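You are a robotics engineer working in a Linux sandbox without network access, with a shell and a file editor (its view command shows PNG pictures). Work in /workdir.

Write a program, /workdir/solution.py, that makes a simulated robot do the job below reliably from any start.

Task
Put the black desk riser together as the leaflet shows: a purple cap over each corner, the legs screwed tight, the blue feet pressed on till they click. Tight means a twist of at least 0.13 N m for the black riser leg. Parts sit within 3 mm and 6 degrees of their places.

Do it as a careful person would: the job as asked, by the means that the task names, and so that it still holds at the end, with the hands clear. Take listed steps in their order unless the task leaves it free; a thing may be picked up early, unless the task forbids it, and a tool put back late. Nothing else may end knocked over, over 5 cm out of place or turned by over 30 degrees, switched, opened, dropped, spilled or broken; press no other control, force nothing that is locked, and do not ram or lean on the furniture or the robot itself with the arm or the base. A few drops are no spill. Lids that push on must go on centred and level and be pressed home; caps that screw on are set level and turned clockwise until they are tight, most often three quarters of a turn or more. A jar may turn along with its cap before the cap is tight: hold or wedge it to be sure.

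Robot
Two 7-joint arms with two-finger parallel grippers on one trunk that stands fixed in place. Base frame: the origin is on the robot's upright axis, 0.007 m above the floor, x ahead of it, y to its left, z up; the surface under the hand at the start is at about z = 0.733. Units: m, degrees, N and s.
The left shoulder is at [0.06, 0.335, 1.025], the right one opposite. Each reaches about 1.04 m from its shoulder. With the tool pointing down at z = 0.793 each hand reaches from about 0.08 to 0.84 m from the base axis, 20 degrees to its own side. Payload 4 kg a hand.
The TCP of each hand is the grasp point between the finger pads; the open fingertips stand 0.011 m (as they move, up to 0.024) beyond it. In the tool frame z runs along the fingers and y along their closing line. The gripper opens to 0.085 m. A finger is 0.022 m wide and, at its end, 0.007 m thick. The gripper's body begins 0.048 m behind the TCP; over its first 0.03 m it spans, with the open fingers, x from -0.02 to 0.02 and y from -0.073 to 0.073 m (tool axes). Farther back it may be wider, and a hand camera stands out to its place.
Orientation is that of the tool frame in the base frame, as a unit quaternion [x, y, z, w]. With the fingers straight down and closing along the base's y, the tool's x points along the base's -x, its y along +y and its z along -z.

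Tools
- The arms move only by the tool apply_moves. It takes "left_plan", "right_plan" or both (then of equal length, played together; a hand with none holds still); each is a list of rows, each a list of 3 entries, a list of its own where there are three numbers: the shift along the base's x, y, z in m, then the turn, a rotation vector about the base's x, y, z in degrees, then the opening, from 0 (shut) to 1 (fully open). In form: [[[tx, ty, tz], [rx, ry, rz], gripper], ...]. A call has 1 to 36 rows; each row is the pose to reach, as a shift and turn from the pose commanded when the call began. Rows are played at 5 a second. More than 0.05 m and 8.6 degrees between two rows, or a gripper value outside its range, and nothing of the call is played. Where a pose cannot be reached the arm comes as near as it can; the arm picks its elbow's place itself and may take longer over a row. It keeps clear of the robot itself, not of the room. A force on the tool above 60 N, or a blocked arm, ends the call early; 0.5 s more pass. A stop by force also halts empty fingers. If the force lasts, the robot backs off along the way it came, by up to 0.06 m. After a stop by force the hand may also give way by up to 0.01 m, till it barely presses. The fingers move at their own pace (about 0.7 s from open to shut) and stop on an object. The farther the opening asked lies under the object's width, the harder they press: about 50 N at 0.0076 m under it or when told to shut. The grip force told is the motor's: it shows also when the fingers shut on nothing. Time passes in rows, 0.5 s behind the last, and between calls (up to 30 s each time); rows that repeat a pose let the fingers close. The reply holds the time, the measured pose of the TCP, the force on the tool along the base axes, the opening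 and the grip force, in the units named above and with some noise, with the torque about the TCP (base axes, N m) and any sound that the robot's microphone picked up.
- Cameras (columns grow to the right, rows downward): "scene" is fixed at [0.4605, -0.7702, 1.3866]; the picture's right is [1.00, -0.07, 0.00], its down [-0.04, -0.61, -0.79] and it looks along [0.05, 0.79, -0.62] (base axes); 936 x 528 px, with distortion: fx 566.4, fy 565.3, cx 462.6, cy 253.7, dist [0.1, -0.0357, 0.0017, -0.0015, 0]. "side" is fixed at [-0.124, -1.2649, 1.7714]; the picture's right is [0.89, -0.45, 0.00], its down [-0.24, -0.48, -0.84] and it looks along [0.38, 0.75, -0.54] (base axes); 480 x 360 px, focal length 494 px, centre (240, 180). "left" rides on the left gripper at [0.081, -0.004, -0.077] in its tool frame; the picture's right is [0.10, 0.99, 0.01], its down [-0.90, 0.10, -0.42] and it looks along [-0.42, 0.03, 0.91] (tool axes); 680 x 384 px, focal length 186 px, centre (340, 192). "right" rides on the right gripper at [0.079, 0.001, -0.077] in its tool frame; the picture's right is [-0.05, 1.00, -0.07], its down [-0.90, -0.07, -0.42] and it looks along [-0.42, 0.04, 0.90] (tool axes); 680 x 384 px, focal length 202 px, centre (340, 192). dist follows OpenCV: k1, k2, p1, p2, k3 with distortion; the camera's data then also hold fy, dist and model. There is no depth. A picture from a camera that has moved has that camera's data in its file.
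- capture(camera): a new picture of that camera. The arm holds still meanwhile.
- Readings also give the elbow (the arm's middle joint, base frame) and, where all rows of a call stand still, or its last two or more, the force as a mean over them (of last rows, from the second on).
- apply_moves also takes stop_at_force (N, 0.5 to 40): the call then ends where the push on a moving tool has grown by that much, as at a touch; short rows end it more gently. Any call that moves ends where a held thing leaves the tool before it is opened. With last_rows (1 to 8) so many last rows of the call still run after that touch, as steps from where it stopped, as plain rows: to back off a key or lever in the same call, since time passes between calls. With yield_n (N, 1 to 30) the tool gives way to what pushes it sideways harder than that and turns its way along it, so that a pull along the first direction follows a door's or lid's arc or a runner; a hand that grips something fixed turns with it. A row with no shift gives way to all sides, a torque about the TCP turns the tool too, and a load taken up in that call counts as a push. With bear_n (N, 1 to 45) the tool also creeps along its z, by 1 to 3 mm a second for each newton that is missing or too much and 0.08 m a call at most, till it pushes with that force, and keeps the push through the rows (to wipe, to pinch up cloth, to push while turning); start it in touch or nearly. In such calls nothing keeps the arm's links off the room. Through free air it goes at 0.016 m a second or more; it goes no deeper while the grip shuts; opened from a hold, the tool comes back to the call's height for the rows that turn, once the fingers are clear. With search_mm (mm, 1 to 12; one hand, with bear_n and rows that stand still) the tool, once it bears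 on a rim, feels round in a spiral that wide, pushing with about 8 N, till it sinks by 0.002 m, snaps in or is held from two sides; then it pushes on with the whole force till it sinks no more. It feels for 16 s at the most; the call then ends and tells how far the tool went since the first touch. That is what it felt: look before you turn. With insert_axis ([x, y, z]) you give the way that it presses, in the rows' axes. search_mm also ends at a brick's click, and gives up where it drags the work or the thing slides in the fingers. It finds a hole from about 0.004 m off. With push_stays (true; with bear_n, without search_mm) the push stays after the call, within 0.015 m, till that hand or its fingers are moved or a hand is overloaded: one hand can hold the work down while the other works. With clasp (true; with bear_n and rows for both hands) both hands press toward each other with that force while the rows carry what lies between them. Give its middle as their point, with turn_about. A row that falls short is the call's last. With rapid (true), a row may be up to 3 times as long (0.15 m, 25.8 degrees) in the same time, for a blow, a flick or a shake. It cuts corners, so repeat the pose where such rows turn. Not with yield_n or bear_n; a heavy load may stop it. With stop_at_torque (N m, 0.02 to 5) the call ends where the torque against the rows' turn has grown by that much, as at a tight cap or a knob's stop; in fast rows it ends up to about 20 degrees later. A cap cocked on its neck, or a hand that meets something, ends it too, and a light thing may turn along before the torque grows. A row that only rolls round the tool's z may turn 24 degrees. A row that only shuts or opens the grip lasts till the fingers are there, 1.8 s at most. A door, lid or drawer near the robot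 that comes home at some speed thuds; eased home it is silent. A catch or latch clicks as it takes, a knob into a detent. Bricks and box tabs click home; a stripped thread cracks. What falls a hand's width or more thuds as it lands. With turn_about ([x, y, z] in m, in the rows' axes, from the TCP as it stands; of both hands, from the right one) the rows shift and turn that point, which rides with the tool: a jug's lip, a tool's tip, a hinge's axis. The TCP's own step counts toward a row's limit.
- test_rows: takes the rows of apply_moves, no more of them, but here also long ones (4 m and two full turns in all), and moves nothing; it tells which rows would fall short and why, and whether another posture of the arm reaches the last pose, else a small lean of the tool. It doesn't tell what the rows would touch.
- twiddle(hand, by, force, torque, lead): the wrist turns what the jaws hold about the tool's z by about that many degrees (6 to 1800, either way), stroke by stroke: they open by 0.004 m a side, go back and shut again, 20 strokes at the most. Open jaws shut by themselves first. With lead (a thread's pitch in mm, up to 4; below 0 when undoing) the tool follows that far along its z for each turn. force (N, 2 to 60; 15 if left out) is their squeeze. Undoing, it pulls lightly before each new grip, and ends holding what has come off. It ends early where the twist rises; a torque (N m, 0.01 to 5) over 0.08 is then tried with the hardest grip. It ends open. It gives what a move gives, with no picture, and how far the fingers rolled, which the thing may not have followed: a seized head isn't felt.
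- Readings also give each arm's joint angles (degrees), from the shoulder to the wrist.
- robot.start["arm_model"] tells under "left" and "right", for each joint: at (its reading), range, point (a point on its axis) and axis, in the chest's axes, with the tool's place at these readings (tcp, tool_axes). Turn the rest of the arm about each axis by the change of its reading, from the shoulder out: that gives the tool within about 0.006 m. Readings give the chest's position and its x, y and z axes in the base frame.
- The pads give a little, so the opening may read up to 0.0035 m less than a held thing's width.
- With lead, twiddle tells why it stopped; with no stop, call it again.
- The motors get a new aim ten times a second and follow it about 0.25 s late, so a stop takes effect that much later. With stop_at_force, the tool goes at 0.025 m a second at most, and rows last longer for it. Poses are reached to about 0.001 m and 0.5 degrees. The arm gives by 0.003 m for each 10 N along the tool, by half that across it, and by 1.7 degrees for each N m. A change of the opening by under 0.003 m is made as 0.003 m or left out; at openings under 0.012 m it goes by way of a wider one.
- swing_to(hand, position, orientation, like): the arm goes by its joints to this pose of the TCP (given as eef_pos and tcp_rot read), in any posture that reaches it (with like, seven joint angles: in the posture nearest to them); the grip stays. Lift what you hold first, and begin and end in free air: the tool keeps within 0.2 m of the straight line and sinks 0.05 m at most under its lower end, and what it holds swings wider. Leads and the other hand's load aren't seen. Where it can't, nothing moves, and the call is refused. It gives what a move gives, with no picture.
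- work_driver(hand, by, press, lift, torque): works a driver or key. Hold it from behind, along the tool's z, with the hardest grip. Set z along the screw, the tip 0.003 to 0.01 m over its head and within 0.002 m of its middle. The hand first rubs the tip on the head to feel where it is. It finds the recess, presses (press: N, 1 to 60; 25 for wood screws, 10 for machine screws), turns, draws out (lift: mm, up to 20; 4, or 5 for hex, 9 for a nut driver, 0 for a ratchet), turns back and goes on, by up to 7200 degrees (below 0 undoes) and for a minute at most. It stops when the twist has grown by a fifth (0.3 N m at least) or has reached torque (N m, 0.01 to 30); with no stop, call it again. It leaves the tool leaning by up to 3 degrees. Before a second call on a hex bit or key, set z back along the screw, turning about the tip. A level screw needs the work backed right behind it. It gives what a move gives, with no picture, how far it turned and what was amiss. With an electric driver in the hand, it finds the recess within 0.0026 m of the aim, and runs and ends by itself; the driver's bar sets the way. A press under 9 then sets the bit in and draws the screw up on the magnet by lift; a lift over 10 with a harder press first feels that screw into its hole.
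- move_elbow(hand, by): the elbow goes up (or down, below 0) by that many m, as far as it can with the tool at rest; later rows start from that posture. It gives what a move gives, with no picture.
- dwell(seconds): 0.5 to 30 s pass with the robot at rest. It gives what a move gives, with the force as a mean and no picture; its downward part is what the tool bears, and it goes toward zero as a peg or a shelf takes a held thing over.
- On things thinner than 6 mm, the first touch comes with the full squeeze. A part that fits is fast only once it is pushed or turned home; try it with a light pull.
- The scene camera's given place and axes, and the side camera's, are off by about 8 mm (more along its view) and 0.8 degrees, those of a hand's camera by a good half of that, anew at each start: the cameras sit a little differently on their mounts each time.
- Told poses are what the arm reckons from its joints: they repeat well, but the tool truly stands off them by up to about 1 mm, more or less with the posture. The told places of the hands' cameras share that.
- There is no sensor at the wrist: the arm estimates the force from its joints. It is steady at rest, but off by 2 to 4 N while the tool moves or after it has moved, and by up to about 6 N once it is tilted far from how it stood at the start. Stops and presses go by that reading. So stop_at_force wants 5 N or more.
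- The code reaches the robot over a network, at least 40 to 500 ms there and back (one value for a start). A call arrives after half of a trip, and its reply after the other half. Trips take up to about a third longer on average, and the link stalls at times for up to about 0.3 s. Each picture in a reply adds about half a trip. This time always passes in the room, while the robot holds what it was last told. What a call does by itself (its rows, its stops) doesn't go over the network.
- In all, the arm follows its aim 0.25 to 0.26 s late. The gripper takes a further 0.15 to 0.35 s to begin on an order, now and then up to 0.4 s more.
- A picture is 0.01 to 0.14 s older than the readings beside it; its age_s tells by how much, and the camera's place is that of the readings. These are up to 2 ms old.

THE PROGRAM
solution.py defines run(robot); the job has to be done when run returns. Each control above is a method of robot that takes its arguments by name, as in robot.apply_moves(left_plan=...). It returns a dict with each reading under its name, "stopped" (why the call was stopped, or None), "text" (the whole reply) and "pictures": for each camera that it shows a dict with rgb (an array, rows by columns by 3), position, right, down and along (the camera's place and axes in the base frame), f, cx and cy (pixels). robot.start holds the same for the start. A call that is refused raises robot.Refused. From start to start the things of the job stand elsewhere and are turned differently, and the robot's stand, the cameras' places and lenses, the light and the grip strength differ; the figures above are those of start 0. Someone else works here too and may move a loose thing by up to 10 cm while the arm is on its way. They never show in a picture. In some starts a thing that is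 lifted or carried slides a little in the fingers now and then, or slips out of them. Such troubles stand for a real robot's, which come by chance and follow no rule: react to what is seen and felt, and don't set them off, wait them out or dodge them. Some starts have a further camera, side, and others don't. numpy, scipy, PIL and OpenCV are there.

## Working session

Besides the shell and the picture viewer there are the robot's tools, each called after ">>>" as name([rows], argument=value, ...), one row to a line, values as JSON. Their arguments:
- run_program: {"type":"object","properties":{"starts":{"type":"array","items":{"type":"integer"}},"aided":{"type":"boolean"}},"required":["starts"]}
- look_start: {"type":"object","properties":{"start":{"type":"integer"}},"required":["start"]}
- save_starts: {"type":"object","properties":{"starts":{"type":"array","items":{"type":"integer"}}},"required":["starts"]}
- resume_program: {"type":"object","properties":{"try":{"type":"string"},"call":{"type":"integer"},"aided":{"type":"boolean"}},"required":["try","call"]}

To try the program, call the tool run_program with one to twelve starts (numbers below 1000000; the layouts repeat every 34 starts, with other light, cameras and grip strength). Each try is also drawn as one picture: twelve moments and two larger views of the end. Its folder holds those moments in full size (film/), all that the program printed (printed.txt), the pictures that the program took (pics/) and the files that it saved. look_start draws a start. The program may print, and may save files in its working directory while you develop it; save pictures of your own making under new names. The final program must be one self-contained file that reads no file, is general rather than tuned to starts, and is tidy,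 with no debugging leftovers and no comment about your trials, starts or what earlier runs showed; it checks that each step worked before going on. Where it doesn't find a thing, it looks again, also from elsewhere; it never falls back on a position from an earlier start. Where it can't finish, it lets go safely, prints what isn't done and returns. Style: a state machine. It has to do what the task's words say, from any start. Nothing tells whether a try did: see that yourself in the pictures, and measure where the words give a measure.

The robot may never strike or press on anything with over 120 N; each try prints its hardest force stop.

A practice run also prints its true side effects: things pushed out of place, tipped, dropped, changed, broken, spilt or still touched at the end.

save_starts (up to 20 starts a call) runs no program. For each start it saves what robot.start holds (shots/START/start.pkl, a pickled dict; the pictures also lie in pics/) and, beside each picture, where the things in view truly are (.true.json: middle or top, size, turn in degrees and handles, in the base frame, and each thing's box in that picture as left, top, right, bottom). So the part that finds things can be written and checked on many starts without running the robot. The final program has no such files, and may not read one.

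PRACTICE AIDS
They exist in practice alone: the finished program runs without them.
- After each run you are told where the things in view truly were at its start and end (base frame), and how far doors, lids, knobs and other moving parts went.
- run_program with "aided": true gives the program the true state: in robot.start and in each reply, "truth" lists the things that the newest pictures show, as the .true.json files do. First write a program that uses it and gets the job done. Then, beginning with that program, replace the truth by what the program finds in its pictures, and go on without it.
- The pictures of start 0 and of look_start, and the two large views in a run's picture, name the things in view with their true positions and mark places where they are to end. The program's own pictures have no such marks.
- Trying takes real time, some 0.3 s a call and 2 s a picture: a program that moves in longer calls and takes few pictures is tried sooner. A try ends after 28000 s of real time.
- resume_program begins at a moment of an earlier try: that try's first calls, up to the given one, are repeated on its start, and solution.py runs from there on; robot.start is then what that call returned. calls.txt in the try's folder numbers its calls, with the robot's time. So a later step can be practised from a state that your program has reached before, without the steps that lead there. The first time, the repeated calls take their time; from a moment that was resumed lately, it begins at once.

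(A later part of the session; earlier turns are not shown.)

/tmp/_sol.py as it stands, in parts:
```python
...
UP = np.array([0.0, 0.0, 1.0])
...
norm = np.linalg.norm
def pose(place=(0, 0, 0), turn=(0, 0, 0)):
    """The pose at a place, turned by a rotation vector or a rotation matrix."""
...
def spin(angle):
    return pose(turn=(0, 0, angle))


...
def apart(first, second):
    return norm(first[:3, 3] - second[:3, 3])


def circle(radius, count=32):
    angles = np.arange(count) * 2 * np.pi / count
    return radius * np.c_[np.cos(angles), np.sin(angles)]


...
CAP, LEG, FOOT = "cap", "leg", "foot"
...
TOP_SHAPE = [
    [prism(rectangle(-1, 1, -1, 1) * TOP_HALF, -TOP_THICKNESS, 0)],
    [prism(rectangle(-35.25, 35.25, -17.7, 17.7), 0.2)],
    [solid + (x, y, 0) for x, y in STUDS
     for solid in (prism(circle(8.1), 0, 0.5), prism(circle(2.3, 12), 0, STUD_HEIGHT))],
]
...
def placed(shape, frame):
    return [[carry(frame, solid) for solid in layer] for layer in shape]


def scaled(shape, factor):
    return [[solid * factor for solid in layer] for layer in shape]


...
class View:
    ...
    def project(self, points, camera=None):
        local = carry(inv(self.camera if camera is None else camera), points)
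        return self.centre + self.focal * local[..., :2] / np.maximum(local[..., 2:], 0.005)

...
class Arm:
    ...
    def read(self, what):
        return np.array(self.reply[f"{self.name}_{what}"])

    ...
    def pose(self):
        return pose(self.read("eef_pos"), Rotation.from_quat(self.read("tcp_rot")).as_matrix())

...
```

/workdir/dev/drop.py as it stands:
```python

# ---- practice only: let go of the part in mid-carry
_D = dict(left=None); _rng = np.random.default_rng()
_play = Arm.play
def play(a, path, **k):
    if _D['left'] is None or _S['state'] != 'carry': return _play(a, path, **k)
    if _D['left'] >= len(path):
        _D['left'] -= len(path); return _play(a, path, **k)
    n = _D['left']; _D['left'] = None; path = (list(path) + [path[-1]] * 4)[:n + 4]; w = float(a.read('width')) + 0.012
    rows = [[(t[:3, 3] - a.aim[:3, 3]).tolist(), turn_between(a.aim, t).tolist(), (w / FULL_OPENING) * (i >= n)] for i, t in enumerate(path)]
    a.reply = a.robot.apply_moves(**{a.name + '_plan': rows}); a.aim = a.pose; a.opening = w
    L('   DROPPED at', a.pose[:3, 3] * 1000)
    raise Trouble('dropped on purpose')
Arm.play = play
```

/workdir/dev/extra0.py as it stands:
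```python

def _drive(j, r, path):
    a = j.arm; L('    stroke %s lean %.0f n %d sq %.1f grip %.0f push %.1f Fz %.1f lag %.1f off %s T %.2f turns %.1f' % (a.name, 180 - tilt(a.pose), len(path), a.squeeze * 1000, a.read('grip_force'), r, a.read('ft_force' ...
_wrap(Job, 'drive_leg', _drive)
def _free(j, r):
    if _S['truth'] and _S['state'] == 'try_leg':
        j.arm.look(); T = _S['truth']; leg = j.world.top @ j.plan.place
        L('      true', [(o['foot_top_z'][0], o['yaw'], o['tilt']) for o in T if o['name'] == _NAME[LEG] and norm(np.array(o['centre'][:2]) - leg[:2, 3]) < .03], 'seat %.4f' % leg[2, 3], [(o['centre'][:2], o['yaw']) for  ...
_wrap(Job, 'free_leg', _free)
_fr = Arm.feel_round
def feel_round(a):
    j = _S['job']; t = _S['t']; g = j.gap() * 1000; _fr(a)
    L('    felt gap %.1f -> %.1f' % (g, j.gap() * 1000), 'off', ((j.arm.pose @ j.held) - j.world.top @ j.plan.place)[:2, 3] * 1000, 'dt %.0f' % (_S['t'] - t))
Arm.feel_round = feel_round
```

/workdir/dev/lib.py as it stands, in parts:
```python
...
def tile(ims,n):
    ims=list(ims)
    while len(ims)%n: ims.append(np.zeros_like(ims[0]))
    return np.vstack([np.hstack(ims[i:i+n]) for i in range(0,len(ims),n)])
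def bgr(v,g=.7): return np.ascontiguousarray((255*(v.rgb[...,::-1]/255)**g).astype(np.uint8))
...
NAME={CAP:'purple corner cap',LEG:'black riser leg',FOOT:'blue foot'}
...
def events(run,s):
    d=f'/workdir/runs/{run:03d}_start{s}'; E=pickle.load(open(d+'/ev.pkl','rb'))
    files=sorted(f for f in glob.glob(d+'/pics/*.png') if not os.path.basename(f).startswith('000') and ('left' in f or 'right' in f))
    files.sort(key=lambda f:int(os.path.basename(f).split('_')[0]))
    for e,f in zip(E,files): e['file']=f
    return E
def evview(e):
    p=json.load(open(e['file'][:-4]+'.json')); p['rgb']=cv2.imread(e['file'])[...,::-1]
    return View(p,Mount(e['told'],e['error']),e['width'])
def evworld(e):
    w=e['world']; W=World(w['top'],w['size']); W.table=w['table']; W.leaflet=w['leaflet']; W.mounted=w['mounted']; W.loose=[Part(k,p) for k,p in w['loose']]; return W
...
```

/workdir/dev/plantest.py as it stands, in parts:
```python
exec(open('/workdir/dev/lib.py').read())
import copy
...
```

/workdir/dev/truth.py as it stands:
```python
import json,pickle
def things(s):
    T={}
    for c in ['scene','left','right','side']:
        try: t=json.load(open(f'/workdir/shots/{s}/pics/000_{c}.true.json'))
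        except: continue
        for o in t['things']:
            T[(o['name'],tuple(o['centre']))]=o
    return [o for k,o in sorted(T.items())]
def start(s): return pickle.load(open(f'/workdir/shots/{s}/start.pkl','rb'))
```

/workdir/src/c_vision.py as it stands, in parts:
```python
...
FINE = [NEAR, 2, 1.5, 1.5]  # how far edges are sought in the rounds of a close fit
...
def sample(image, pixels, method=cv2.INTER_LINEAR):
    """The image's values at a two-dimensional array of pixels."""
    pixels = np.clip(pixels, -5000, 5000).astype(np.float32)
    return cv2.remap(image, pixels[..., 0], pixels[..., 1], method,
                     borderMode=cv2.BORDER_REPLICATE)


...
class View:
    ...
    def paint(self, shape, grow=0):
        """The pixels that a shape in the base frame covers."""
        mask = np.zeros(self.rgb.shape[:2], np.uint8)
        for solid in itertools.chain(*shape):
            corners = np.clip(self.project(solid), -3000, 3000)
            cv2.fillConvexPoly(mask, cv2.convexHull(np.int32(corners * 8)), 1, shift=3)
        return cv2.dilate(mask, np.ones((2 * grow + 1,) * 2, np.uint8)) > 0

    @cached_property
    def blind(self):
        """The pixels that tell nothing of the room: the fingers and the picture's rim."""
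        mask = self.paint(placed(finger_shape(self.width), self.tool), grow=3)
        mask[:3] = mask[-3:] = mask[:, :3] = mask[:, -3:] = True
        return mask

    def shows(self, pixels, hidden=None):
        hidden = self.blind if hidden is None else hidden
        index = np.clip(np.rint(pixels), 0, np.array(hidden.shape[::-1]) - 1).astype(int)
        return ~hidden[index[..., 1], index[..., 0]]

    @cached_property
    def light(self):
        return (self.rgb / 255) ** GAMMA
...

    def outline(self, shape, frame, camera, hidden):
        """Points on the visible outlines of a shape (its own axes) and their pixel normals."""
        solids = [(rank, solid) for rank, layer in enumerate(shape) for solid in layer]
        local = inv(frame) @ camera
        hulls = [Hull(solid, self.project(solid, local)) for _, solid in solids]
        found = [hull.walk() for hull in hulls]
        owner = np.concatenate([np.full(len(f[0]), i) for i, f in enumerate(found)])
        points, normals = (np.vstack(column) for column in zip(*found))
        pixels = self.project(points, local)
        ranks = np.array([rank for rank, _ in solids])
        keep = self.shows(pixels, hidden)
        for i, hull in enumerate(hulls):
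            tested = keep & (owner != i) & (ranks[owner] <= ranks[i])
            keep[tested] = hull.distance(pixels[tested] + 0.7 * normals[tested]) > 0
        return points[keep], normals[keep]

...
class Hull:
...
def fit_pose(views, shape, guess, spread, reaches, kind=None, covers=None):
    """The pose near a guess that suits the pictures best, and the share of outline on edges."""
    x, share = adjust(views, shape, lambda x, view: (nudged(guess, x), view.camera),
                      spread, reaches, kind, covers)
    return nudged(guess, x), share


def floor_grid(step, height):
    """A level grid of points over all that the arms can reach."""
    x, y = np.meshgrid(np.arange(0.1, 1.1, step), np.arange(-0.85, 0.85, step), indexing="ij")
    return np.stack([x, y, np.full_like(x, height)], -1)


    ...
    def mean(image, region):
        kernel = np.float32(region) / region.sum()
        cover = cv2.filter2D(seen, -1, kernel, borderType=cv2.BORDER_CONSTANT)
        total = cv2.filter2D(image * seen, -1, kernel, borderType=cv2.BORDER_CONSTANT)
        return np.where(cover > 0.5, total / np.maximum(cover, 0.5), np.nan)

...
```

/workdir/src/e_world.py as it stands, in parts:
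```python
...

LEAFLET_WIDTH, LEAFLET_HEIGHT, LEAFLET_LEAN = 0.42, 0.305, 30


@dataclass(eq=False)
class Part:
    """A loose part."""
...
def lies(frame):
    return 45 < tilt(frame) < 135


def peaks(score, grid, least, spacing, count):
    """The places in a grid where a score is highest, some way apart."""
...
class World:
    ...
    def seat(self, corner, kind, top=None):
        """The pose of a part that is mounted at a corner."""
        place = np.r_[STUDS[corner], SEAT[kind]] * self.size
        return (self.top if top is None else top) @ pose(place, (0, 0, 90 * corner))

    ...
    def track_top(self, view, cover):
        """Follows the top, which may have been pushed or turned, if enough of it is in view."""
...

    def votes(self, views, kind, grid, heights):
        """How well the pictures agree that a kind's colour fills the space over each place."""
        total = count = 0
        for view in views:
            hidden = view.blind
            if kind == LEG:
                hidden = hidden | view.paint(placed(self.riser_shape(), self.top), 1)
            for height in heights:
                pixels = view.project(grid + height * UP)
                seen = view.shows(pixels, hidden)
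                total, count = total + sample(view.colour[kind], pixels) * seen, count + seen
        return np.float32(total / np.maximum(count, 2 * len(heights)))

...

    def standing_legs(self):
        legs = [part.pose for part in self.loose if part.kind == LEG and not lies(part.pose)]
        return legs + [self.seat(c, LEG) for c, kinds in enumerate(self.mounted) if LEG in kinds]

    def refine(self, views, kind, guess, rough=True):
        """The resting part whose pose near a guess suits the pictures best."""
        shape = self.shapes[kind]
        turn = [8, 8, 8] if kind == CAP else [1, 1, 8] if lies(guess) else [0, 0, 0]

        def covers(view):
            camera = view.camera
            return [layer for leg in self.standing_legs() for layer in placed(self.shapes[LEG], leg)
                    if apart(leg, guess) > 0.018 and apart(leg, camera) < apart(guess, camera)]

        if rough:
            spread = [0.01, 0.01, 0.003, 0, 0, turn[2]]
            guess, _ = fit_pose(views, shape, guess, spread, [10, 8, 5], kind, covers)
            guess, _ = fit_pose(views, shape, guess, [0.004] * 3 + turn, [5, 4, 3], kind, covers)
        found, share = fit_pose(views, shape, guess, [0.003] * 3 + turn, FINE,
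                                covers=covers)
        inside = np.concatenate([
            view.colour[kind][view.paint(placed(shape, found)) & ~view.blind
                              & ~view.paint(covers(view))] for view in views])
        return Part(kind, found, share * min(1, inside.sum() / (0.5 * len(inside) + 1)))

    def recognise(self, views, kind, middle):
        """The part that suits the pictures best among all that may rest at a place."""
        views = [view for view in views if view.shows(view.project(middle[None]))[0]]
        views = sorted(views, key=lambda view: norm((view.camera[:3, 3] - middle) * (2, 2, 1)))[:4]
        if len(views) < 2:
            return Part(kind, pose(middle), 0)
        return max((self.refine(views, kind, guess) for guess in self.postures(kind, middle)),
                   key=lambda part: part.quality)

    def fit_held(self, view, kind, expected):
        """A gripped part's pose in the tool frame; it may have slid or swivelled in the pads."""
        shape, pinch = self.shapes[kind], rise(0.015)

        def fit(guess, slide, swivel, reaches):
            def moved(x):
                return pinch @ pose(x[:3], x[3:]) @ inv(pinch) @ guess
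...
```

>>> run_program(starts=[5,8,10,11,14,15,17,18], aided=true)

```text
start 5: the program ran to its end; ended at 531 s after 293 calls; force stops 0; side effects: riser corner on the floor; picture: runs/020_start5/film.png
truly, at the start (base frame, m): black riser top middle [0.565, -0.172, 0.749], turned -113.0 degrees; purple corner cap middle [0.512, 0.141, 0.755], turned 51.0 degrees; purple corner cap middle [0.421, -0.013, 0.751], turned -52.0 degrees; purple corner cap middle [0.766, 0.053, 0.755], turned 174.0 degrees; purple corner cap middle [0.778, 0.261, 0.751], turned -162.0 degrees; black riser leg middle [0.586, -0.433, 0.803], turned 97.0 degrees; blue foot middle [0.626, 0.219, 0.758], turned 91.0 degrees; black riser leg middle [0.505, -0.552, 0.803], turned -42.0 degrees; blue foot middle [0.813, 0.113, 0.749], turned 152.0 degrees; black riser leg middle [0.499, -0.387, 0.803], turned -146.0 degrees; blue foot middle [0.613, -0.555, 0.749], turned 127.0 degrees; black riser leg middle [0.428, -0.509, 0.803], turned 50.0 degrees; blue foot middle [0.379, -0.282, 0.749], turned -119.0 degrees; leg board middle [0.479, -0.46, 0.746], turned -120.0 degrees; corner cap board middle [0.637, 0.151, 0.751], turned -96.0 degrees; riser leaflet middle [0.868, -0.238, 0.87], turned -106.0 degrees
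truly, at the end (base frame, m): black riser top middle [0.574, -0.159, 0.749], turned -111.0 degrees; purple corner cap middle [0.423, -0.257, 0.759], turned 146.0 degrees; purple corner cap middle [0.173, -0.229, 0.011], turned 43.0 degrees; purple corner cap middle [0.471, -0.272, 0.758], turned 138.0 degrees; purple corner cap middle [0.47, -0.204, 0.764], turned 142.0 degrees; black riser leg middle [0.708, -0.211, 0.747], turned -33.0 degrees; blue foot middle [0.626, 0.219, 0.758], turned 91.0 degrees; black riser leg middle [0.603, -0.105, 0.759], turned -80.0 degrees; blue foot middle [0.813, 0.113, 0.749], turned 152.0 degrees; black riser leg middle [0.683, -0.071, 0.813], turned -113.0 degrees; blue foot middle [0.613, -0.555, 0.749], turned 127.0 degrees; black riser leg middle [0.756, -0.091, 0.747], turned 138.0 degrees; blue foot middle [0.379, -0.282, 0.749], turned -119.0 degrees; riser leaflet middle [0.868, -0.238, 0.87], turned -106.0 degrees; corner cap board middle [0.637, 0.151, 0.751], turned -96.0 degrees; leg board middle [0.479, -0.46, 0.746], turned -120.0 degrees

start 8: the program ran to its end; ended at 336 s after 210 calls; force stops 0; side effects: none; picture: runs/020_start8/film.png
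truly, at the start (base frame, m): black riser top middle [0.625, -0.054, 0.75], turned -78.0 degrees; purple corner cap middle [0.472, 0.256, 0.762], turned -58.0 degrees; purple corner cap middle [0.74, 0.318, 0.752], turned -4.0 degrees; purple corner cap middle [0.729, 0.204, 0.751], turned 156.0 degrees; purple corner cap middle [0.585, 0.295, 0.761], turned 16.0 degrees; black riser leg middle [0.651, -0.281, 0.803], turned -94.0 degrees; blue foot middle [0.44, 0.308, 0.758], turned -80.0 degrees; black riser leg middle [0.674, -0.392, 0.803], turned 24.0 degrees; blue foot middle [0.738, 0.104, 0.75], turned -136.0 degrees; black riser leg middle [0.572, -0.301, 0.803], turned -96.0 degrees; blue foot middle [0.504, -0.491, 0.75], turned 28.0 degrees; black riser leg middle [0.582, -0.398, 0.803], turned 46.0 degrees; blue foot middle [0.561, -0.453, 0.759], turned 148.0 degrees; corner cap board middle [0.556, 0.225, 0.752], turned -78.0 degrees; leg board middle [0.609, -0.347, 0.747], turned -76.0 degrees
truly, at the end (base frame, m): black riser top middle [0.625, -0.054, 0.75], turned -78.0 degrees; purple corner cap middle [0.516, 0.108, 0.756], turned 97.0 degrees; purple corner cap middle [0.684, 0.06, 0.759], turned 39.0 degrees; purple corner cap middle [0.608, 0.101, 0.759], turned 96.0 degrees; purple corner cap middle [0.525, 0.086, 0.77], turned -171.0 degrees; black riser leg middle [0.651, -0.281, 0.803], turned -94.0 degrees; blue foot middle [0.44, 0.308, 0.758], turned -80.0 degrees; black riser leg middle [0.674, -0.392, 0.803], turned 24.0 degrees; blue foot middle [0.738, 0.104, 0.75], turned -136.0 degrees; black riser leg middle [0.572, -0.301, 0.803], turned -96.0 degrees; blue foot middle [0.504, -0.491, 0.75], turned 28.0 degrees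; black riser leg middle [0.582, -0.398, 0.803], turned 46.0 degrees; blue foot middle [0.561, -0.453, 0.759], turned 148.0 degrees
~~~~~~^^^^^
  File "solution.py", line 1138, in use
    self.travel(self.arm.home)
    ~~~~~~~~~~~^^^^^^^^^^^^^^^
  File "solution.py", line 1151, in travel
    arm.follow(arm.route(arm.aim, across[0]), across, arm.route(across[-1], goal))
    ~~~~~~~~~~^^^^^^^^^^^^^^^^^^^^^^^^^^^^^^^^^^^^^^^^^^^^^^^^^^^^^^^^^^^^^^^^^^^^
  File "solution.py", line 553, in follow
    raise Trouble(f"the {self.name} arm was {self.reply['stopped']}")
<run_path>.Trouble: the left arm was stopped in row 18 (left hand): the arm was blocked (upper arm on something outside); the commanded pose is now the measured one

start 10: the program ran to its end; ended at 597 s after 307 calls; force stops 1, the hardest at 72 N; side effects: none; picture: runs/020_start10/film.png
truly, at the start (base frame, m): black riser top middle [0.554, 0.056, 0.752], turned -77.0 degrees; purple corner cap middle [0.37, 0.482, 0.76], turned 167.0 degrees; purple corner cap middle [0.348, 0.151, 0.755], turned 97.0 degrees; purple corner cap middle [0.479, 0.49, 0.76], turned -2.0 degrees; purple corner cap middle [0.577, 0.31, 0.764], turned 49.0 degrees; black riser leg middle [0.625, -0.165, 0.811], turned 179.0 degrees; blue foot middle [0.672, 0.184, 0.753], turned -17.0 degrees; black riser leg middle [0.657, -0.281, 0.811], turned 130.0 degrees; blue foot middle [0.555, 0.524, 0.753], turned 85.0 degrees; black riser leg middle [0.538, -0.191, 0.811], turned 30.0 degrees; blue foot middle [0.627, -0.208, 0.763], turned -35.0 degrees; black riser leg middle [0.586, -0.303, 0.811], turned 112.0 degrees; blue foot middle [0.679, -0.209, 0.763], turned 93.0 degrees; corner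 cap board middle [0.495, 0.371, 0.755], turned -90.0 degrees; leg board middle [0.581, -0.249, 0.75], turned -73.0 degrees; riser leaflet middle [0.827, 0.119, 0.873], turned -81.0 degrees
truly, at the end (base frame, m): black riser top middle [0.561, 0.072, 0.752], turned -72.0 degrees; purple corner cap middle [0.504, -0.066, 0.763], turned -139.0 degrees; purple corner cap middle [0.459, 0.181, 0.765], turned 138.0 degrees; purple corner cap middle [0.545, 0.227, 0.762], turned 1.0 degrees; purple corner cap middle [0.539, 0.2, 0.775], turned 69.0 degrees; black riser leg middle [0.703, -0.087, 0.75], turned -97.0 degrees; blue foot middle [0.672, 0.184, 0.753], turned -17.0 degrees; black riser leg middle [0.674, -0.029, 0.823], turned 76.0 degrees; blue foot middle [0.555, 0.524, 0.753], turned 85.0 degrees; black riser leg middle [0.56, -0.054, 0.763], turned 56.0 degrees; blue foot middle [0.627, -0.208, 0.763], turned -35.0 degrees; black riser leg middle [0.734, 0.027, 0.75], turned -169.0 degrees; blue foot middle [0.679, -0.21, 0.763], turned 93.0 degrees; riser leaflet middle [0.831, 0.121, 0.873], turned -80.0 degrees; leg board middle [0.581, -0.249, 0.75], turned -73.0 degrees

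start 11: the program ran to its end; ended at 508 s after 314 calls; force stops 0; side effects: riser leg was dropped, not set down; picture: runs/020_start11/film.png
truly, at the start (base frame, m): black riser top middle [0.587, -0.089, 0.747], turned -97.0 degrees; purple corner cap middle [0.537, 0.341, 0.754], turned 157.0 degrees; purple corner cap middle [0.512, 0.198, 0.759], turned 9.0 degrees; purple corner cap middle [0.804, 0.166, 0.75], turned -9.0 degrees; purple corner cap middle [0.41, -0.106, 0.75], turned -179.0 degrees; black riser leg middle [0.61, -0.345, 0.806], turned 3.0 degrees; blue foot middle [0.432, 0.145, 0.748], turned -56.0 degrees; black riser leg middle [0.617, -0.467, 0.806], turned 134.0 degrees; blue foot middle [0.738, -0.16, 0.748], turned -120.0 degrees; black riser leg middle [0.524, -0.332, 0.806], turned -23.0 degrees; blue foot middle [0.66, -0.481, 0.757], turned 12.0 degrees; black riser leg middle [0.512, -0.435, 0.806], turned 58.0 degrees; blue foot middle [0.652, -0.432, 0.757], turned 134.0 degrees; leg board middle [0.543, -0.387, 0.745], turned -98.0 degrees; corner cap board middle [0.614, 0.199, 0.749], turned -97.0 degrees; riser leaflet middle [0.888, -0.109, 0.868], turned -95.0 degrees
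truly, at the end (base frame, m): black riser top middle [0.597, -0.083, 0.747], turned -94.0 degrees; purple corner cap middle [0.576, 0.111, 0.759], turned 40.0 degrees; purple corner cap middle [0.703, 0.022, 0.757], turned 15.0 degrees; purple corner cap middle [0.685, 0.046, 0.773], turned 5.0 degrees; purple corner cap middle [0.487, -0.195, 0.757], turned -152.0 degrees; black riser leg middle [0.645, -0.18, 0.758], turned 0.0 degrees; blue foot middle [0.432, 0.145, 0.748], turned -56.0 degrees; black riser leg middle [0.758, -0.219, 0.745], turned 8.0 degrees; blue foot middle [0.774, -0.153, 0.748], turned -108.0 degrees; black riser leg middle [0.595, -0.161, 0.758], turned 10.0 degrees; blue foot middle [0.66, -0.481, 0.757], turned 12.0 degrees; black riser leg middle [0.665, -0.218, 0.816], turned -3.0 degrees; blue foot middle [0.652, -0.432, 0.757], turned 134.0 degrees; leg board middle [0.543, -0.387, 0.745], turned -98.0 degrees; riser leaflet middle [0.888, -0.109, 0.868], turned -95.0 degrees

start 14: the program ran to its end; ended at 527 s after 302 calls; force stops 0; side effects: none; picture: runs/020_start14/film.png
truly, at the start (base frame, m): black riser top middle [0.567, -0.069, 0.756], turned -91.0 degrees; purple corner cap middle [0.437, 0.219, 0.767], turned -175.0 degrees; purple corner cap middle [0.374, 0.031, 0.758], turned 84.0 degrees; purple corner cap middle [0.473, 0.397, 0.758], turned 157.0 degrees; purple corner cap middle [0.715, 0.249, 0.758], turned -113.0 degrees; black riser leg middle [0.612, -0.301, 0.808], turned 77.0 degrees; blue foot middle [0.616, 0.313, 0.765], turned 33.0 degrees; black riser leg middle [0.624, -0.385, 0.808], turned -154.0 degrees; blue foot middle [0.563, 0.171, 0.765], turned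 156.0 degrees; black riser leg middle [0.525, -0.311, 0.808], turned -16.0 degrees; blue foot middle [0.371, -0.428, 0.756], turned 105.0 degrees; black riser leg middle [0.537, -0.384, 0.808], turned -118.0 degrees; blue foot middle [0.71, -0.261, 0.756], turned -115.0 degrees; corner cap board middle [0.515, 0.219, 0.76], turned -95.0 degrees; leg board middle [0.533, -0.347, 0.754], turned -84.0 degrees; riser leaflet middle [0.866, -0.067, 0.877], turned -93.0 degrees
truly, at the end (base frame, m): black riser top middle [0.576, -0.063, 0.756], turned -87.0 degrees; purple corner cap middle [0.573, 0.113, 0.763], turned -160.0 degrees; purple corner cap middle [0.495, 0.057, 0.766], turned 91.0 degrees; purple corner cap middle [0.533, -0.036, 0.769], turned 173.0 degrees; purple corner cap middle [0.508, -0.187, 0.759], turned -176.0 degrees; black riser leg middle [0.65, -0.175, 0.817], turned 29.0 degrees; blue foot middle [0.616, 0.313, 0.765], turned 33.0 degrees; black riser leg middle [0.609, -0.115, 0.765], turned 32.0 degrees; blue foot middle [0.562, 0.173, 0.765], turned 157.0 degrees; black riser leg middle [0.634, -0.186, 0.811], turned -76.0 degrees; blue foot middle [0.371, -0.428, 0.756], turned 105.0 degrees; black riser leg middle [0.598, -0.26, 0.808], turned -155.0 degrees; blue foot middle [0.71, -0.261, 0.756], turned -115.0 degrees; leg board middle [0.533, -0.347, 0.754], turned -84.0 degrees; riser leaflet middle [0.866, -0.067, 0.877], turned -93.0 degrees; corner cap board middle [0.515, 0.219, 0.76], turned -95.0 degrees

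start 15: the program ran to its end; ended at 575 s after 314 calls; force stops 0; side effects: riser leg was dropped, not set down; picture: runs/020_start15/film.png
truly, at the start (base frame, m): black riser top middle [0.547, -0.164, 0.743], turned -85.0 degrees; purple corner cap middle [0.527, 0.27, 0.745], turned 37.0 degrees; purple corner cap middle [0.525, 0.092, 0.758], turned 4.0 degrees; purple corner cap middle [0.652, 0.045, 0.755], turned 35.0 degrees; purple corner cap middle [0.418, 0.082, 0.745], turned -46.0 degrees; black riser leg middle [0.525, -0.415, 0.796], turned 57.0 degrees; blue foot middle [0.442, 0.176, 0.743], turned 166.0 degrees; black riser leg middle [0.508, -0.523, 0.796], turned -175.0 degrees; blue foot middle [0.793, 0.055, 0.743], turned 133.0 degrees; black riser leg middle [0.474, -0.41, 0.796], turned 29.0 degrees; blue foot middle [0.358, -0.216, 0.743], turned 124.0 degrees; black riser leg middle [0.462, -0.491, 0.796], turned -26.0 degrees; blue foot middle [0.663, -0.442, 0.743], turned 168.0 degrees; leg board middle [0.465, -0.45, 0.74], turned -104.0 degrees; corner cap board middle [0.6, 0.132, 0.747], turned -96.0 degrees; riser leaflet middle [0.805, -0.203, 0.864], turned -100.0 degrees
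truly, at the end (base frame, m): black riser top middle [0.547, -0.163, 0.743], turned -85.0 degrees; purple corner cap middle [0.465, -0.21, 0.757], turned 154.0 degrees; purple corner cap middle [0.583, -0.138, 0.757], turned 86.0 degrees; purple corner cap middle [0.528, -0.013, 0.746], turned 51.0 degrees; purple corner cap middle [0.483, -0.297, 0.757], turned -126.0 degrees; black riser leg middle [0.578, -0.355, 0.747], turned -79.0 degrees; blue foot middle [0.442, 0.176, 0.743], turned 166.0 degrees; black riser leg middle [0.628, -0.356, 0.746], turned 135.0 degrees; blue foot middle [0.793, 0.055, 0.743], turned 133.0 degrees; black riser leg middle [0.548, -0.343, 0.787], turned -7.0 degrees; blue foot middle [0.358, -0.216, 0.743], turned 124.0 degrees; black riser leg middle [0.61, -0.273, 0.752], turned -137.0 degrees; blue foot middle [0.663, -0.442, 0.743], turned 168.0 degrees; leg board middle [0.465, -0.45, 0.74], turned -104.0 degrees; riser leaflet middle [0.806, -0.202, 0.864], turned -100.0 degrees

start 17: the program ran to its end; ended at 494 s after 299 calls; force stops 0; side effects: riser leg was dropped, not set down; picture: runs/020_start17/film.png
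truly, at the start (base frame, m): black riser top middle [0.545, -0.1, 0.748], turned -85.0 degrees; purple corner cap middle [0.683, 0.241, 0.76], turned 94.0 degrees; purple corner cap middle [0.537, 0.135, 0.76], turned 71.0 degrees; purple corner cap middle [0.523, 0.292, 0.754], turned -110.0 degrees; purple corner cap middle [0.71, 0.096, 0.755], turned 37.0 degrees; black riser leg middle [0.662, -0.4, 0.804], turned -88.0 degrees; blue foot middle [0.749, 0.269, 0.749], turned 13.0 degrees; black riser leg middle [0.665, -0.484, 0.804], turned -83.0 degrees; blue foot middle [0.426, 0.267, 0.758], turned 5.0 degrees; black riser leg middle [0.576, -0.374, 0.804], turned 3.0 degrees; blue foot middle [0.398, -0.118, 0.749], turned 146.0 degrees; black riser leg middle [0.572, -0.457, 0.804], turned -31.0 degrees; blue foot middle [0.515, -0.39, 0.758], turned -31.0 degrees; corner cap board middle [0.57, 0.179, 0.752], turned -91.0 degrees; leg board middle [0.594, -0.427, 0.746], turned -95.0 degrees
truly, at the end (base frame, m): black riser top middle [0.543, -0.085, 0.748], turned -83.0 degrees; purple corner cap middle [0.615, 0.054, 0.758], turned -1.0 degrees; purple corner cap middle [0.555, 0.081, 0.761], turned 78.0 degrees; purple corner cap middle [0.471, 0.062, 0.757], turned 53.0 degrees; purple corner cap middle [0.601, -0.116, 0.762], turned -46.0 degrees; black riser leg middle [0.657, -0.283, 0.751], turned -170.0 degrees; blue foot middle [0.749, 0.269, 0.749], turned 13.0 degrees; black riser leg middle [0.628, -0.217, 0.807], turned -154.0 degrees; blue foot middle [0.426, 0.267, 0.758], turned 5.0 degrees; black riser leg middle [0.63, -0.198, 0.813], turned -44.0 degrees; blue foot middle [0.398, -0.118, 0.749], turned 146.0 degrees;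 black riser leg middle [0.555, -0.287, 0.757], turned -18.0 degrees; blue foot middle [0.515, -0.39, 0.758], turned -31.0 degrees; leg board middle [0.594, -0.427, 0.746], turned -95.0 degrees

start 18: the program ran to its end; ended at 463 s after 300 calls; force stops 0; side effects: riser leg was dropped, not set down; picture: runs/020_start18/film.png
truly, at the start (base frame, m): black riser top middle [0.597, 0.02, 0.742], turned -91.0 degrees; purple corner cap middle [0.523, 0.421, 0.749], turned -152.0 degrees; purple corner cap middle [0.472, 0.277, 0.749], turned 26.0 degrees; purple corner cap middle [0.765, 0.362, 0.753], turned -52.0 degrees; purple corner cap middle [0.64, 0.259, 0.754], turned -135.0 degrees; black riser leg middle [0.671, -0.258, 0.8], turned -156.0 degrees; blue foot middle [0.772, 0.172, 0.743], turned 46.0 degrees; black riser leg middle [0.657, -0.354, 0.8], turned -77.0 degrees; blue foot middle [0.616, 0.445, 0.743], turned -114.0 degrees; black riser leg middle [0.555, -0.222, 0.8], turned -52.0 degrees; blue foot middle [0.58, -0.414, 0.743], turned 46.0 degrees; black riser leg middle [0.569, -0.351, 0.8], turned 91.0 degrees; blue foot middle [0.397, -0.278, 0.743], turned -50.0 degrees; corner cap board middle [0.629, 0.314, 0.744], turned -95.0 degrees; leg board middle [0.584, -0.275, 0.74], turned -96.0 degrees
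truly, at the end (base frame, m): black riser top middle [0.597, 0.02, 0.742], turned -91.0 degrees; purple corner cap middle [0.551, 0.093, 0.758], turned -138.0 degrees; purple corner cap middle [0.607, 0.152, 0.758], turned 72.0 degrees; purple corner cap middle [0.665, 0.171, 0.752], turned -27.0 degrees; purple corner cap middle [0.519, 0.153, 0.746], turned 89.0 degrees; black riser leg middle [0.685, -0.104, 0.753], turned -17.0 degrees; blue foot middle [0.772, 0.172, 0.743], turned 46.0 degrees; black riser leg middle [0.662, -0.259, 0.8], turned -104.0 degrees; blue foot middle [0.616, 0.445, 0.743], turned -114.0 degrees; black riser leg middle [0.722, -0.064, 0.74], turned 173.0 degrees; blue foot middle [0.58, -0.414, 0.743], turned 46.0 degrees; black riser leg middle [0.591, -0.074, 0.753], turned 64.0 degrees; blue foot middle [0.397, -0.278, 0.743], turned -50.0 degrees; leg board middle [0.584, -0.275, 0.74], turned -96.0 degrees; riser leaflet middle [0.902, 0.017, 0.863], turned -99.0 degrees
```

```bash
cd /workdir
for s in 5 8 10 11 14 15 17 18; do echo "== $s: $(grep RESULT runs/020_start$s/dev.txt | awk '{printf "%s:%s ", substr($2,1,1), $7}')"; grep -E "TROUBLE|look failed" runs/020_start$s/dev.txt | grep -v purpose | cut -c1-200; done; grep -B12 -A3 "72" runs/020_start10/dev.txt | grep -B12 -A3 -E "force on|above" | cut -c1-330 | head -40
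```

```text
== 5: c:2 c:0 c:14 c:0 c:23 c:0 c:13 c:156 l:90 l:90 l:0 l:90 
== 8: c:29 c:0 c:14 c:28 
   TROUBLE Trouble('the left arm was stopped in row 18 (left hand): the arm was blocked (upper arm on something outside); the commanded pose is now the measured one')
== 10: c:22 c:17 c:11 c:17 c:13 c:16 c:12 c:38 l:90 l:0 l:90 l:90 
== 11: c:3 c:1 c:0 c:0 c:0 c:13 c:16 c:14 l:90 l:90 l:90 l:0 
== 14: c:3 c:22 c:0 c:0 c:11 c:15 c:0 c:0 l:0 l:90 l:0 l:0 
== 15: c:14 c:13 c:17 c:0 c:0 c:22 c:1 c:0 l:96 l:96 l:0 l:90 
== 17: c:23 c:22 c:0 c:0 c:17 c:3 c:10 c:22 l:84 l:0 l:0 l:88 
   TROUBLE Trouble('something is in the way beside the cap')
== 18: c:0 c:15 c:15 c:15 c:0 c:25 c:14 c:0 l:90 l:0 l:90 l:90 
carry leg call 246 t 480 real 386
   DROPPED at [660.4 -51.7 904.5]
   TROUBLE Trouble('dropped on purpose')
inspect leg call 248 t 484 real 390
    recognise q0.97 [ 586.4 -302.9  748.8] tilt 0 err [ 0.4  0.1 -0.6] tilt 0/0
    plan -0.0 right corner 0 pitch 0 pick [546.1  -0.   55.6  -3.5] place [679.6  -0.   77.  -71.8]
approach leg call 252 t 490 real 395
    refine 1 q0.98 [-0.1 -0.  -0.8] err [ 0.3  0.1 -1.4] tilt 0/0
    refine 3 q0.97 [ 0.  -0.  -0.3] err [ 0.5  0.1 -0.9] tilt 0/0
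pick_up leg call 258 t 502 real 402
    width 20.4 of 20.1 41.0 [ 3.1 35.9  0.6 80.3 -0.4 64.2 -2.2]
carry leg call 260 t 505 real 406
      ! apply_moves ['stopped in row 16 (right hand): the force on the tool passed its limit at 72 N (the readings are from after the stop); the commanded pose is now the measured one']
   DROPPED at [664.7 -51.2 979. ]
   TROUBLE Trouble('dropped on purpose')
inspect leg call 262 t 511 real 414
```

```bash
cd /workdir && cat > dev/d20.py <<'E'
S20=[5,10,11,14,15,17,18]
def legdata(s):
    E=events(20,s); S=[e for e in E if e['state']=='search'][-8:]; T={}
    for e in S:
        for o in e['truth']:
            if o['name']==NAME[LEG] and all(norm(np.subtract(o['centre'],k))>.008 for k in T): T[tuple(o['centre'])]=o
    C=[e for e in E if e.get('target') and e['target']['name']==NAME[LEG]]
    return S,list(T.values()),[C[i:i+2] for i in range(0,len(C),2)]
E
cat > /tmp/l3.py <<'E'
exec(open('/workdir/dev/lib.py').read()); exec(open('/workdir/dev/d20.py').read())
ims=[]
for s in S20:
    S,T,C=legdata(s)
    for pair in C:
        e=pair[0]; v=evview(e); c=v.project(np.array([e['target']['centre']]))[0]
        z=1.5; A=np.array([[z,0,125-z*c[0]],[0,z,125-z*c[1]]]); im=cv2.warpAffine(bgr(v),A,(250,250),flags=cv2.INTER_CUBIC); cv2.putText(im,str(s),(3,14),0,.5,(0,0,255)); ims.append(im)
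cv2.imwrite('/tmp/a.png',tile(ims,6))
E
python3 /tmp/l3.py
```

```text
(no output)
```

View /tmp/a.png

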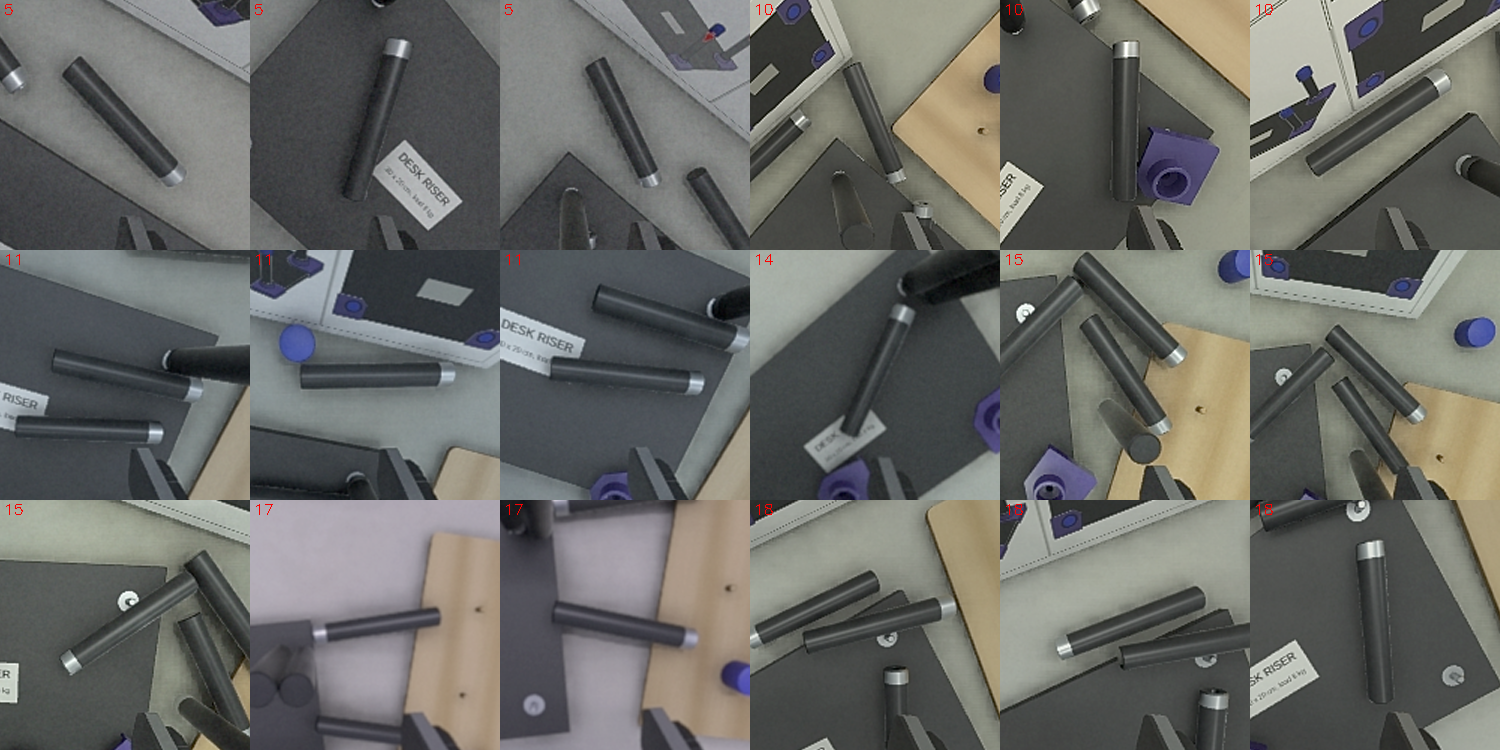

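```bash
cd /workdir && cp dev/extra0.py dev/extra.py && python3 - <<'E'
import re
p='/workdir/src/c_vision.py'; s=open(p).read()
s=s.replace('''    def outline(self, shape, frame, camera, hidden):''','''    @cached_property
    def streaks(self):
        """How clearly each pixel is in a narrow band that is darker than both its sides."""
        depth = cv2.morphologyEx(self.brightness, cv2.MORPH_BLACKHAT, np.ones((21, 21)))
        return np.clip((depth - 0.07) / 0.1, 0, 1)

    def outline(self, shape, frame, camera, hidden):''')
open(p,'w').write(s)
p='/workdir/src/e_world.py'; s=open(p).read()
a=s.index('    def votes('); b=s.index('    def recognise(')
s=s[:a]+'''    def standing_legs(self):
        legs = [part.pose for part in self.loose if part.kind == LEG and not lies(part.pose)]
        return legs + [self.seat(c, LEG) for c, kinds in enumerate(self.mounted) if LEG in kinds]

    def leg_shapes(self, legs):
        return [layer for leg in legs for layer in placed(self.shapes[LEG], leg)]

    def votes(self, views, kind, grid, heights):
        """How well the pictures agree that a kind's colour fills the space over each place."""
        total = count = 0
        for view in views:
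            colour, hidden = view.colour[kind], view.blind
            if kind == LEG:  # before the black top, only a leg's shaded flanks stand out
                slab = view.paint(placed(scaled(TOP_SHAPE, self.size), self.top), 1)
                colour = np.where(slab, colour * view.streaks, colour)
                hidden = hidden | view.paint(self.leg_shapes(self.standing_legs()), 1)
            for height in heights:
                pixels = view.project(grid + height * UP)
                seen = view.shows(pixels, hidden)
                total, count = total + sample(colour, pixels) * seen, count + seen
        return np.float32(total / np.maximum(count, 2 * len(heights)))

    def find_parts(self, views, kind, heights):
        """The loose parts of a kind that fill some heights over the table, the clearest first."""
        grid = floor_grid(0.004, self.table)
        score = self.votes(views, kind, grid, heights)
        score = (cv2.GaussianBlur(score, (0, 0), 3 if kind == CAP else 1.5)
                 - cv2.GaussianBlur(score, (0, 0), 15 if kind == CAP else 7))
        if kind == LEG and heights == LOW:
            bars = [cv2.line(np.zeros((25, 25)), *np.int32(np.rint([12 + end, 12 - end])), 1)
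                    for end in circle(12, 36)[:18]]
            score = np.max([cv2.filter2D(score, -1, bar / bar.sum()) for bar in bars], axis=0)
        for corner, kinds in enumerate(self.mounted):
            if kind in kinds:
                offset = grid - self.middle(kind, self.seat(corner, kind))
                score[norm(offset[..., :2], axis=-1) < (0.04 if kind == CAP else 0.02)] = 0
        places = peaks(score, grid, 0.2, 0.045 if kind == CAP else 0.022, 12)
        self.dbg = score, places
        found = [self.recognise(views, kind, place + np.mean(heights) * UP) for place in places]
        parts = []
        for part in sorted(found, key=lambda part: -part.quality):
            middle = self.middle(kind, part.pose)
            if all(norm((middle - self.middle(kind, other.pose))[:2]) > 0.016 for other in parts):
                parts.append(part)
        return parts

    def postures(self, kind, middle):
        """The ways in which a part may rest with its middle at a place."""
        lying = [spin(yaw) @ pose(turn=(0, -90, 0)) for yaw in range(0, 180, 15)]
        turns = {CAP: [spin(yaw) for yaw in range(0, 360, 30)],
                 LEG: lying if middle[2] < self.table + 0.04 else [pose()],
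                 FOOT: [pose()] + lying[::2]}[kind]
        return [pose(middle - self.middle(kind, turn)) @ turn for turn in turns]

    def refine(self, views, kind, guess, rough=True):
        """The resting part whose pose near a guess suits the pictures best."""
        shape = self.shapes[kind]
        slope = 1 if kind == FOOT else 8
        turn = [slope, slope, 8] if kind == CAP or lies(guess) else [0, 0, 0]

        def covers(view):
            camera = view.camera
            return self.leg_shapes(leg for leg in self.standing_legs() if apart(leg, guess) > 0.018
                                   and (lies(guess) or apart(leg, camera) < apart(guess, camera)))

        if rough:
            spread = [0.01, 0.01, 0.003, 0, 0, turn[2]]
            guess, _ = fit_pose(views, shape, guess, spread, [10, 8, 5], kind, covers)
            guess, _ = fit_pose(views, shape, guess, [0.004] * 3 + turn, [5, 4, 3], kind, covers)
        found, share = fit_pose(views, shape, guess, [0.003] * 3 + turn, FINE, covers=covers)
        inside = np.concatenate([
            view.colour[kind][view.paint(placed(shape, found)) & ~view.blind
                              & ~view.paint(covers(view))] for view in views])
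        return Part(kind, found, share * min(1, inside.sum() / (0.5 * len(inside) + 1)))

'''+s[b:]
s=s.replace('''LEAFLET_WIDTH, LEAFLET_HEIGHT, LEAFLET_LEAN = 0.42, 0.305, 30
''','''LEAFLET_WIDTH, LEAFLET_HEIGHT, LEAFLET_LEAN = 0.42, 0.305, 30
LOW, TALL = [0.018], [0.025, 0.05, 0.075, 0.1]  # heights over the table that a part fills
''')
open(p,'w').write(s)
E
cat > /tmp/l4.py <<'E'
exec(open('/workdir/dev/lib.py').read()); exec(open('/workdir/dev/d20.py').read())
ims=[]
for s in S20[:6]:
    S,T,C=legdata(s); V=[evview(e) for e in S]; W=evworld(S[-1]); W.loose=[]
    W.track_top(V[3],[]); W.track_top(V[7],[])
    W.loose=[Part(LEG,pose(np.array(o['centre'])-[0,0,57.5*W.size])) for o in T if o['tilt']<20]
    g=floor_grid(.004,W.table); sc=W.votes(V,LEG,g,LOW)
    im=cv2.cvtColor(np.uint8(np.clip(sc,0,1)*255),cv2.COLOR_GRAY2BGR); im=cv2.resize(im,None,fx=2,fy=2)
    for o in T: cv2.circle(im,(int((o['centre'][1]+.85)/.002),int((o['centre'][0]-.1)/.002)),2,(0,0,255),-1)
    ims.append(im[60:420,150:650])
cv2.imwrite('/tmp/a.png',tile(ims,3))
E
python3 /tmp/l4.py
```

```text
(no output)
```

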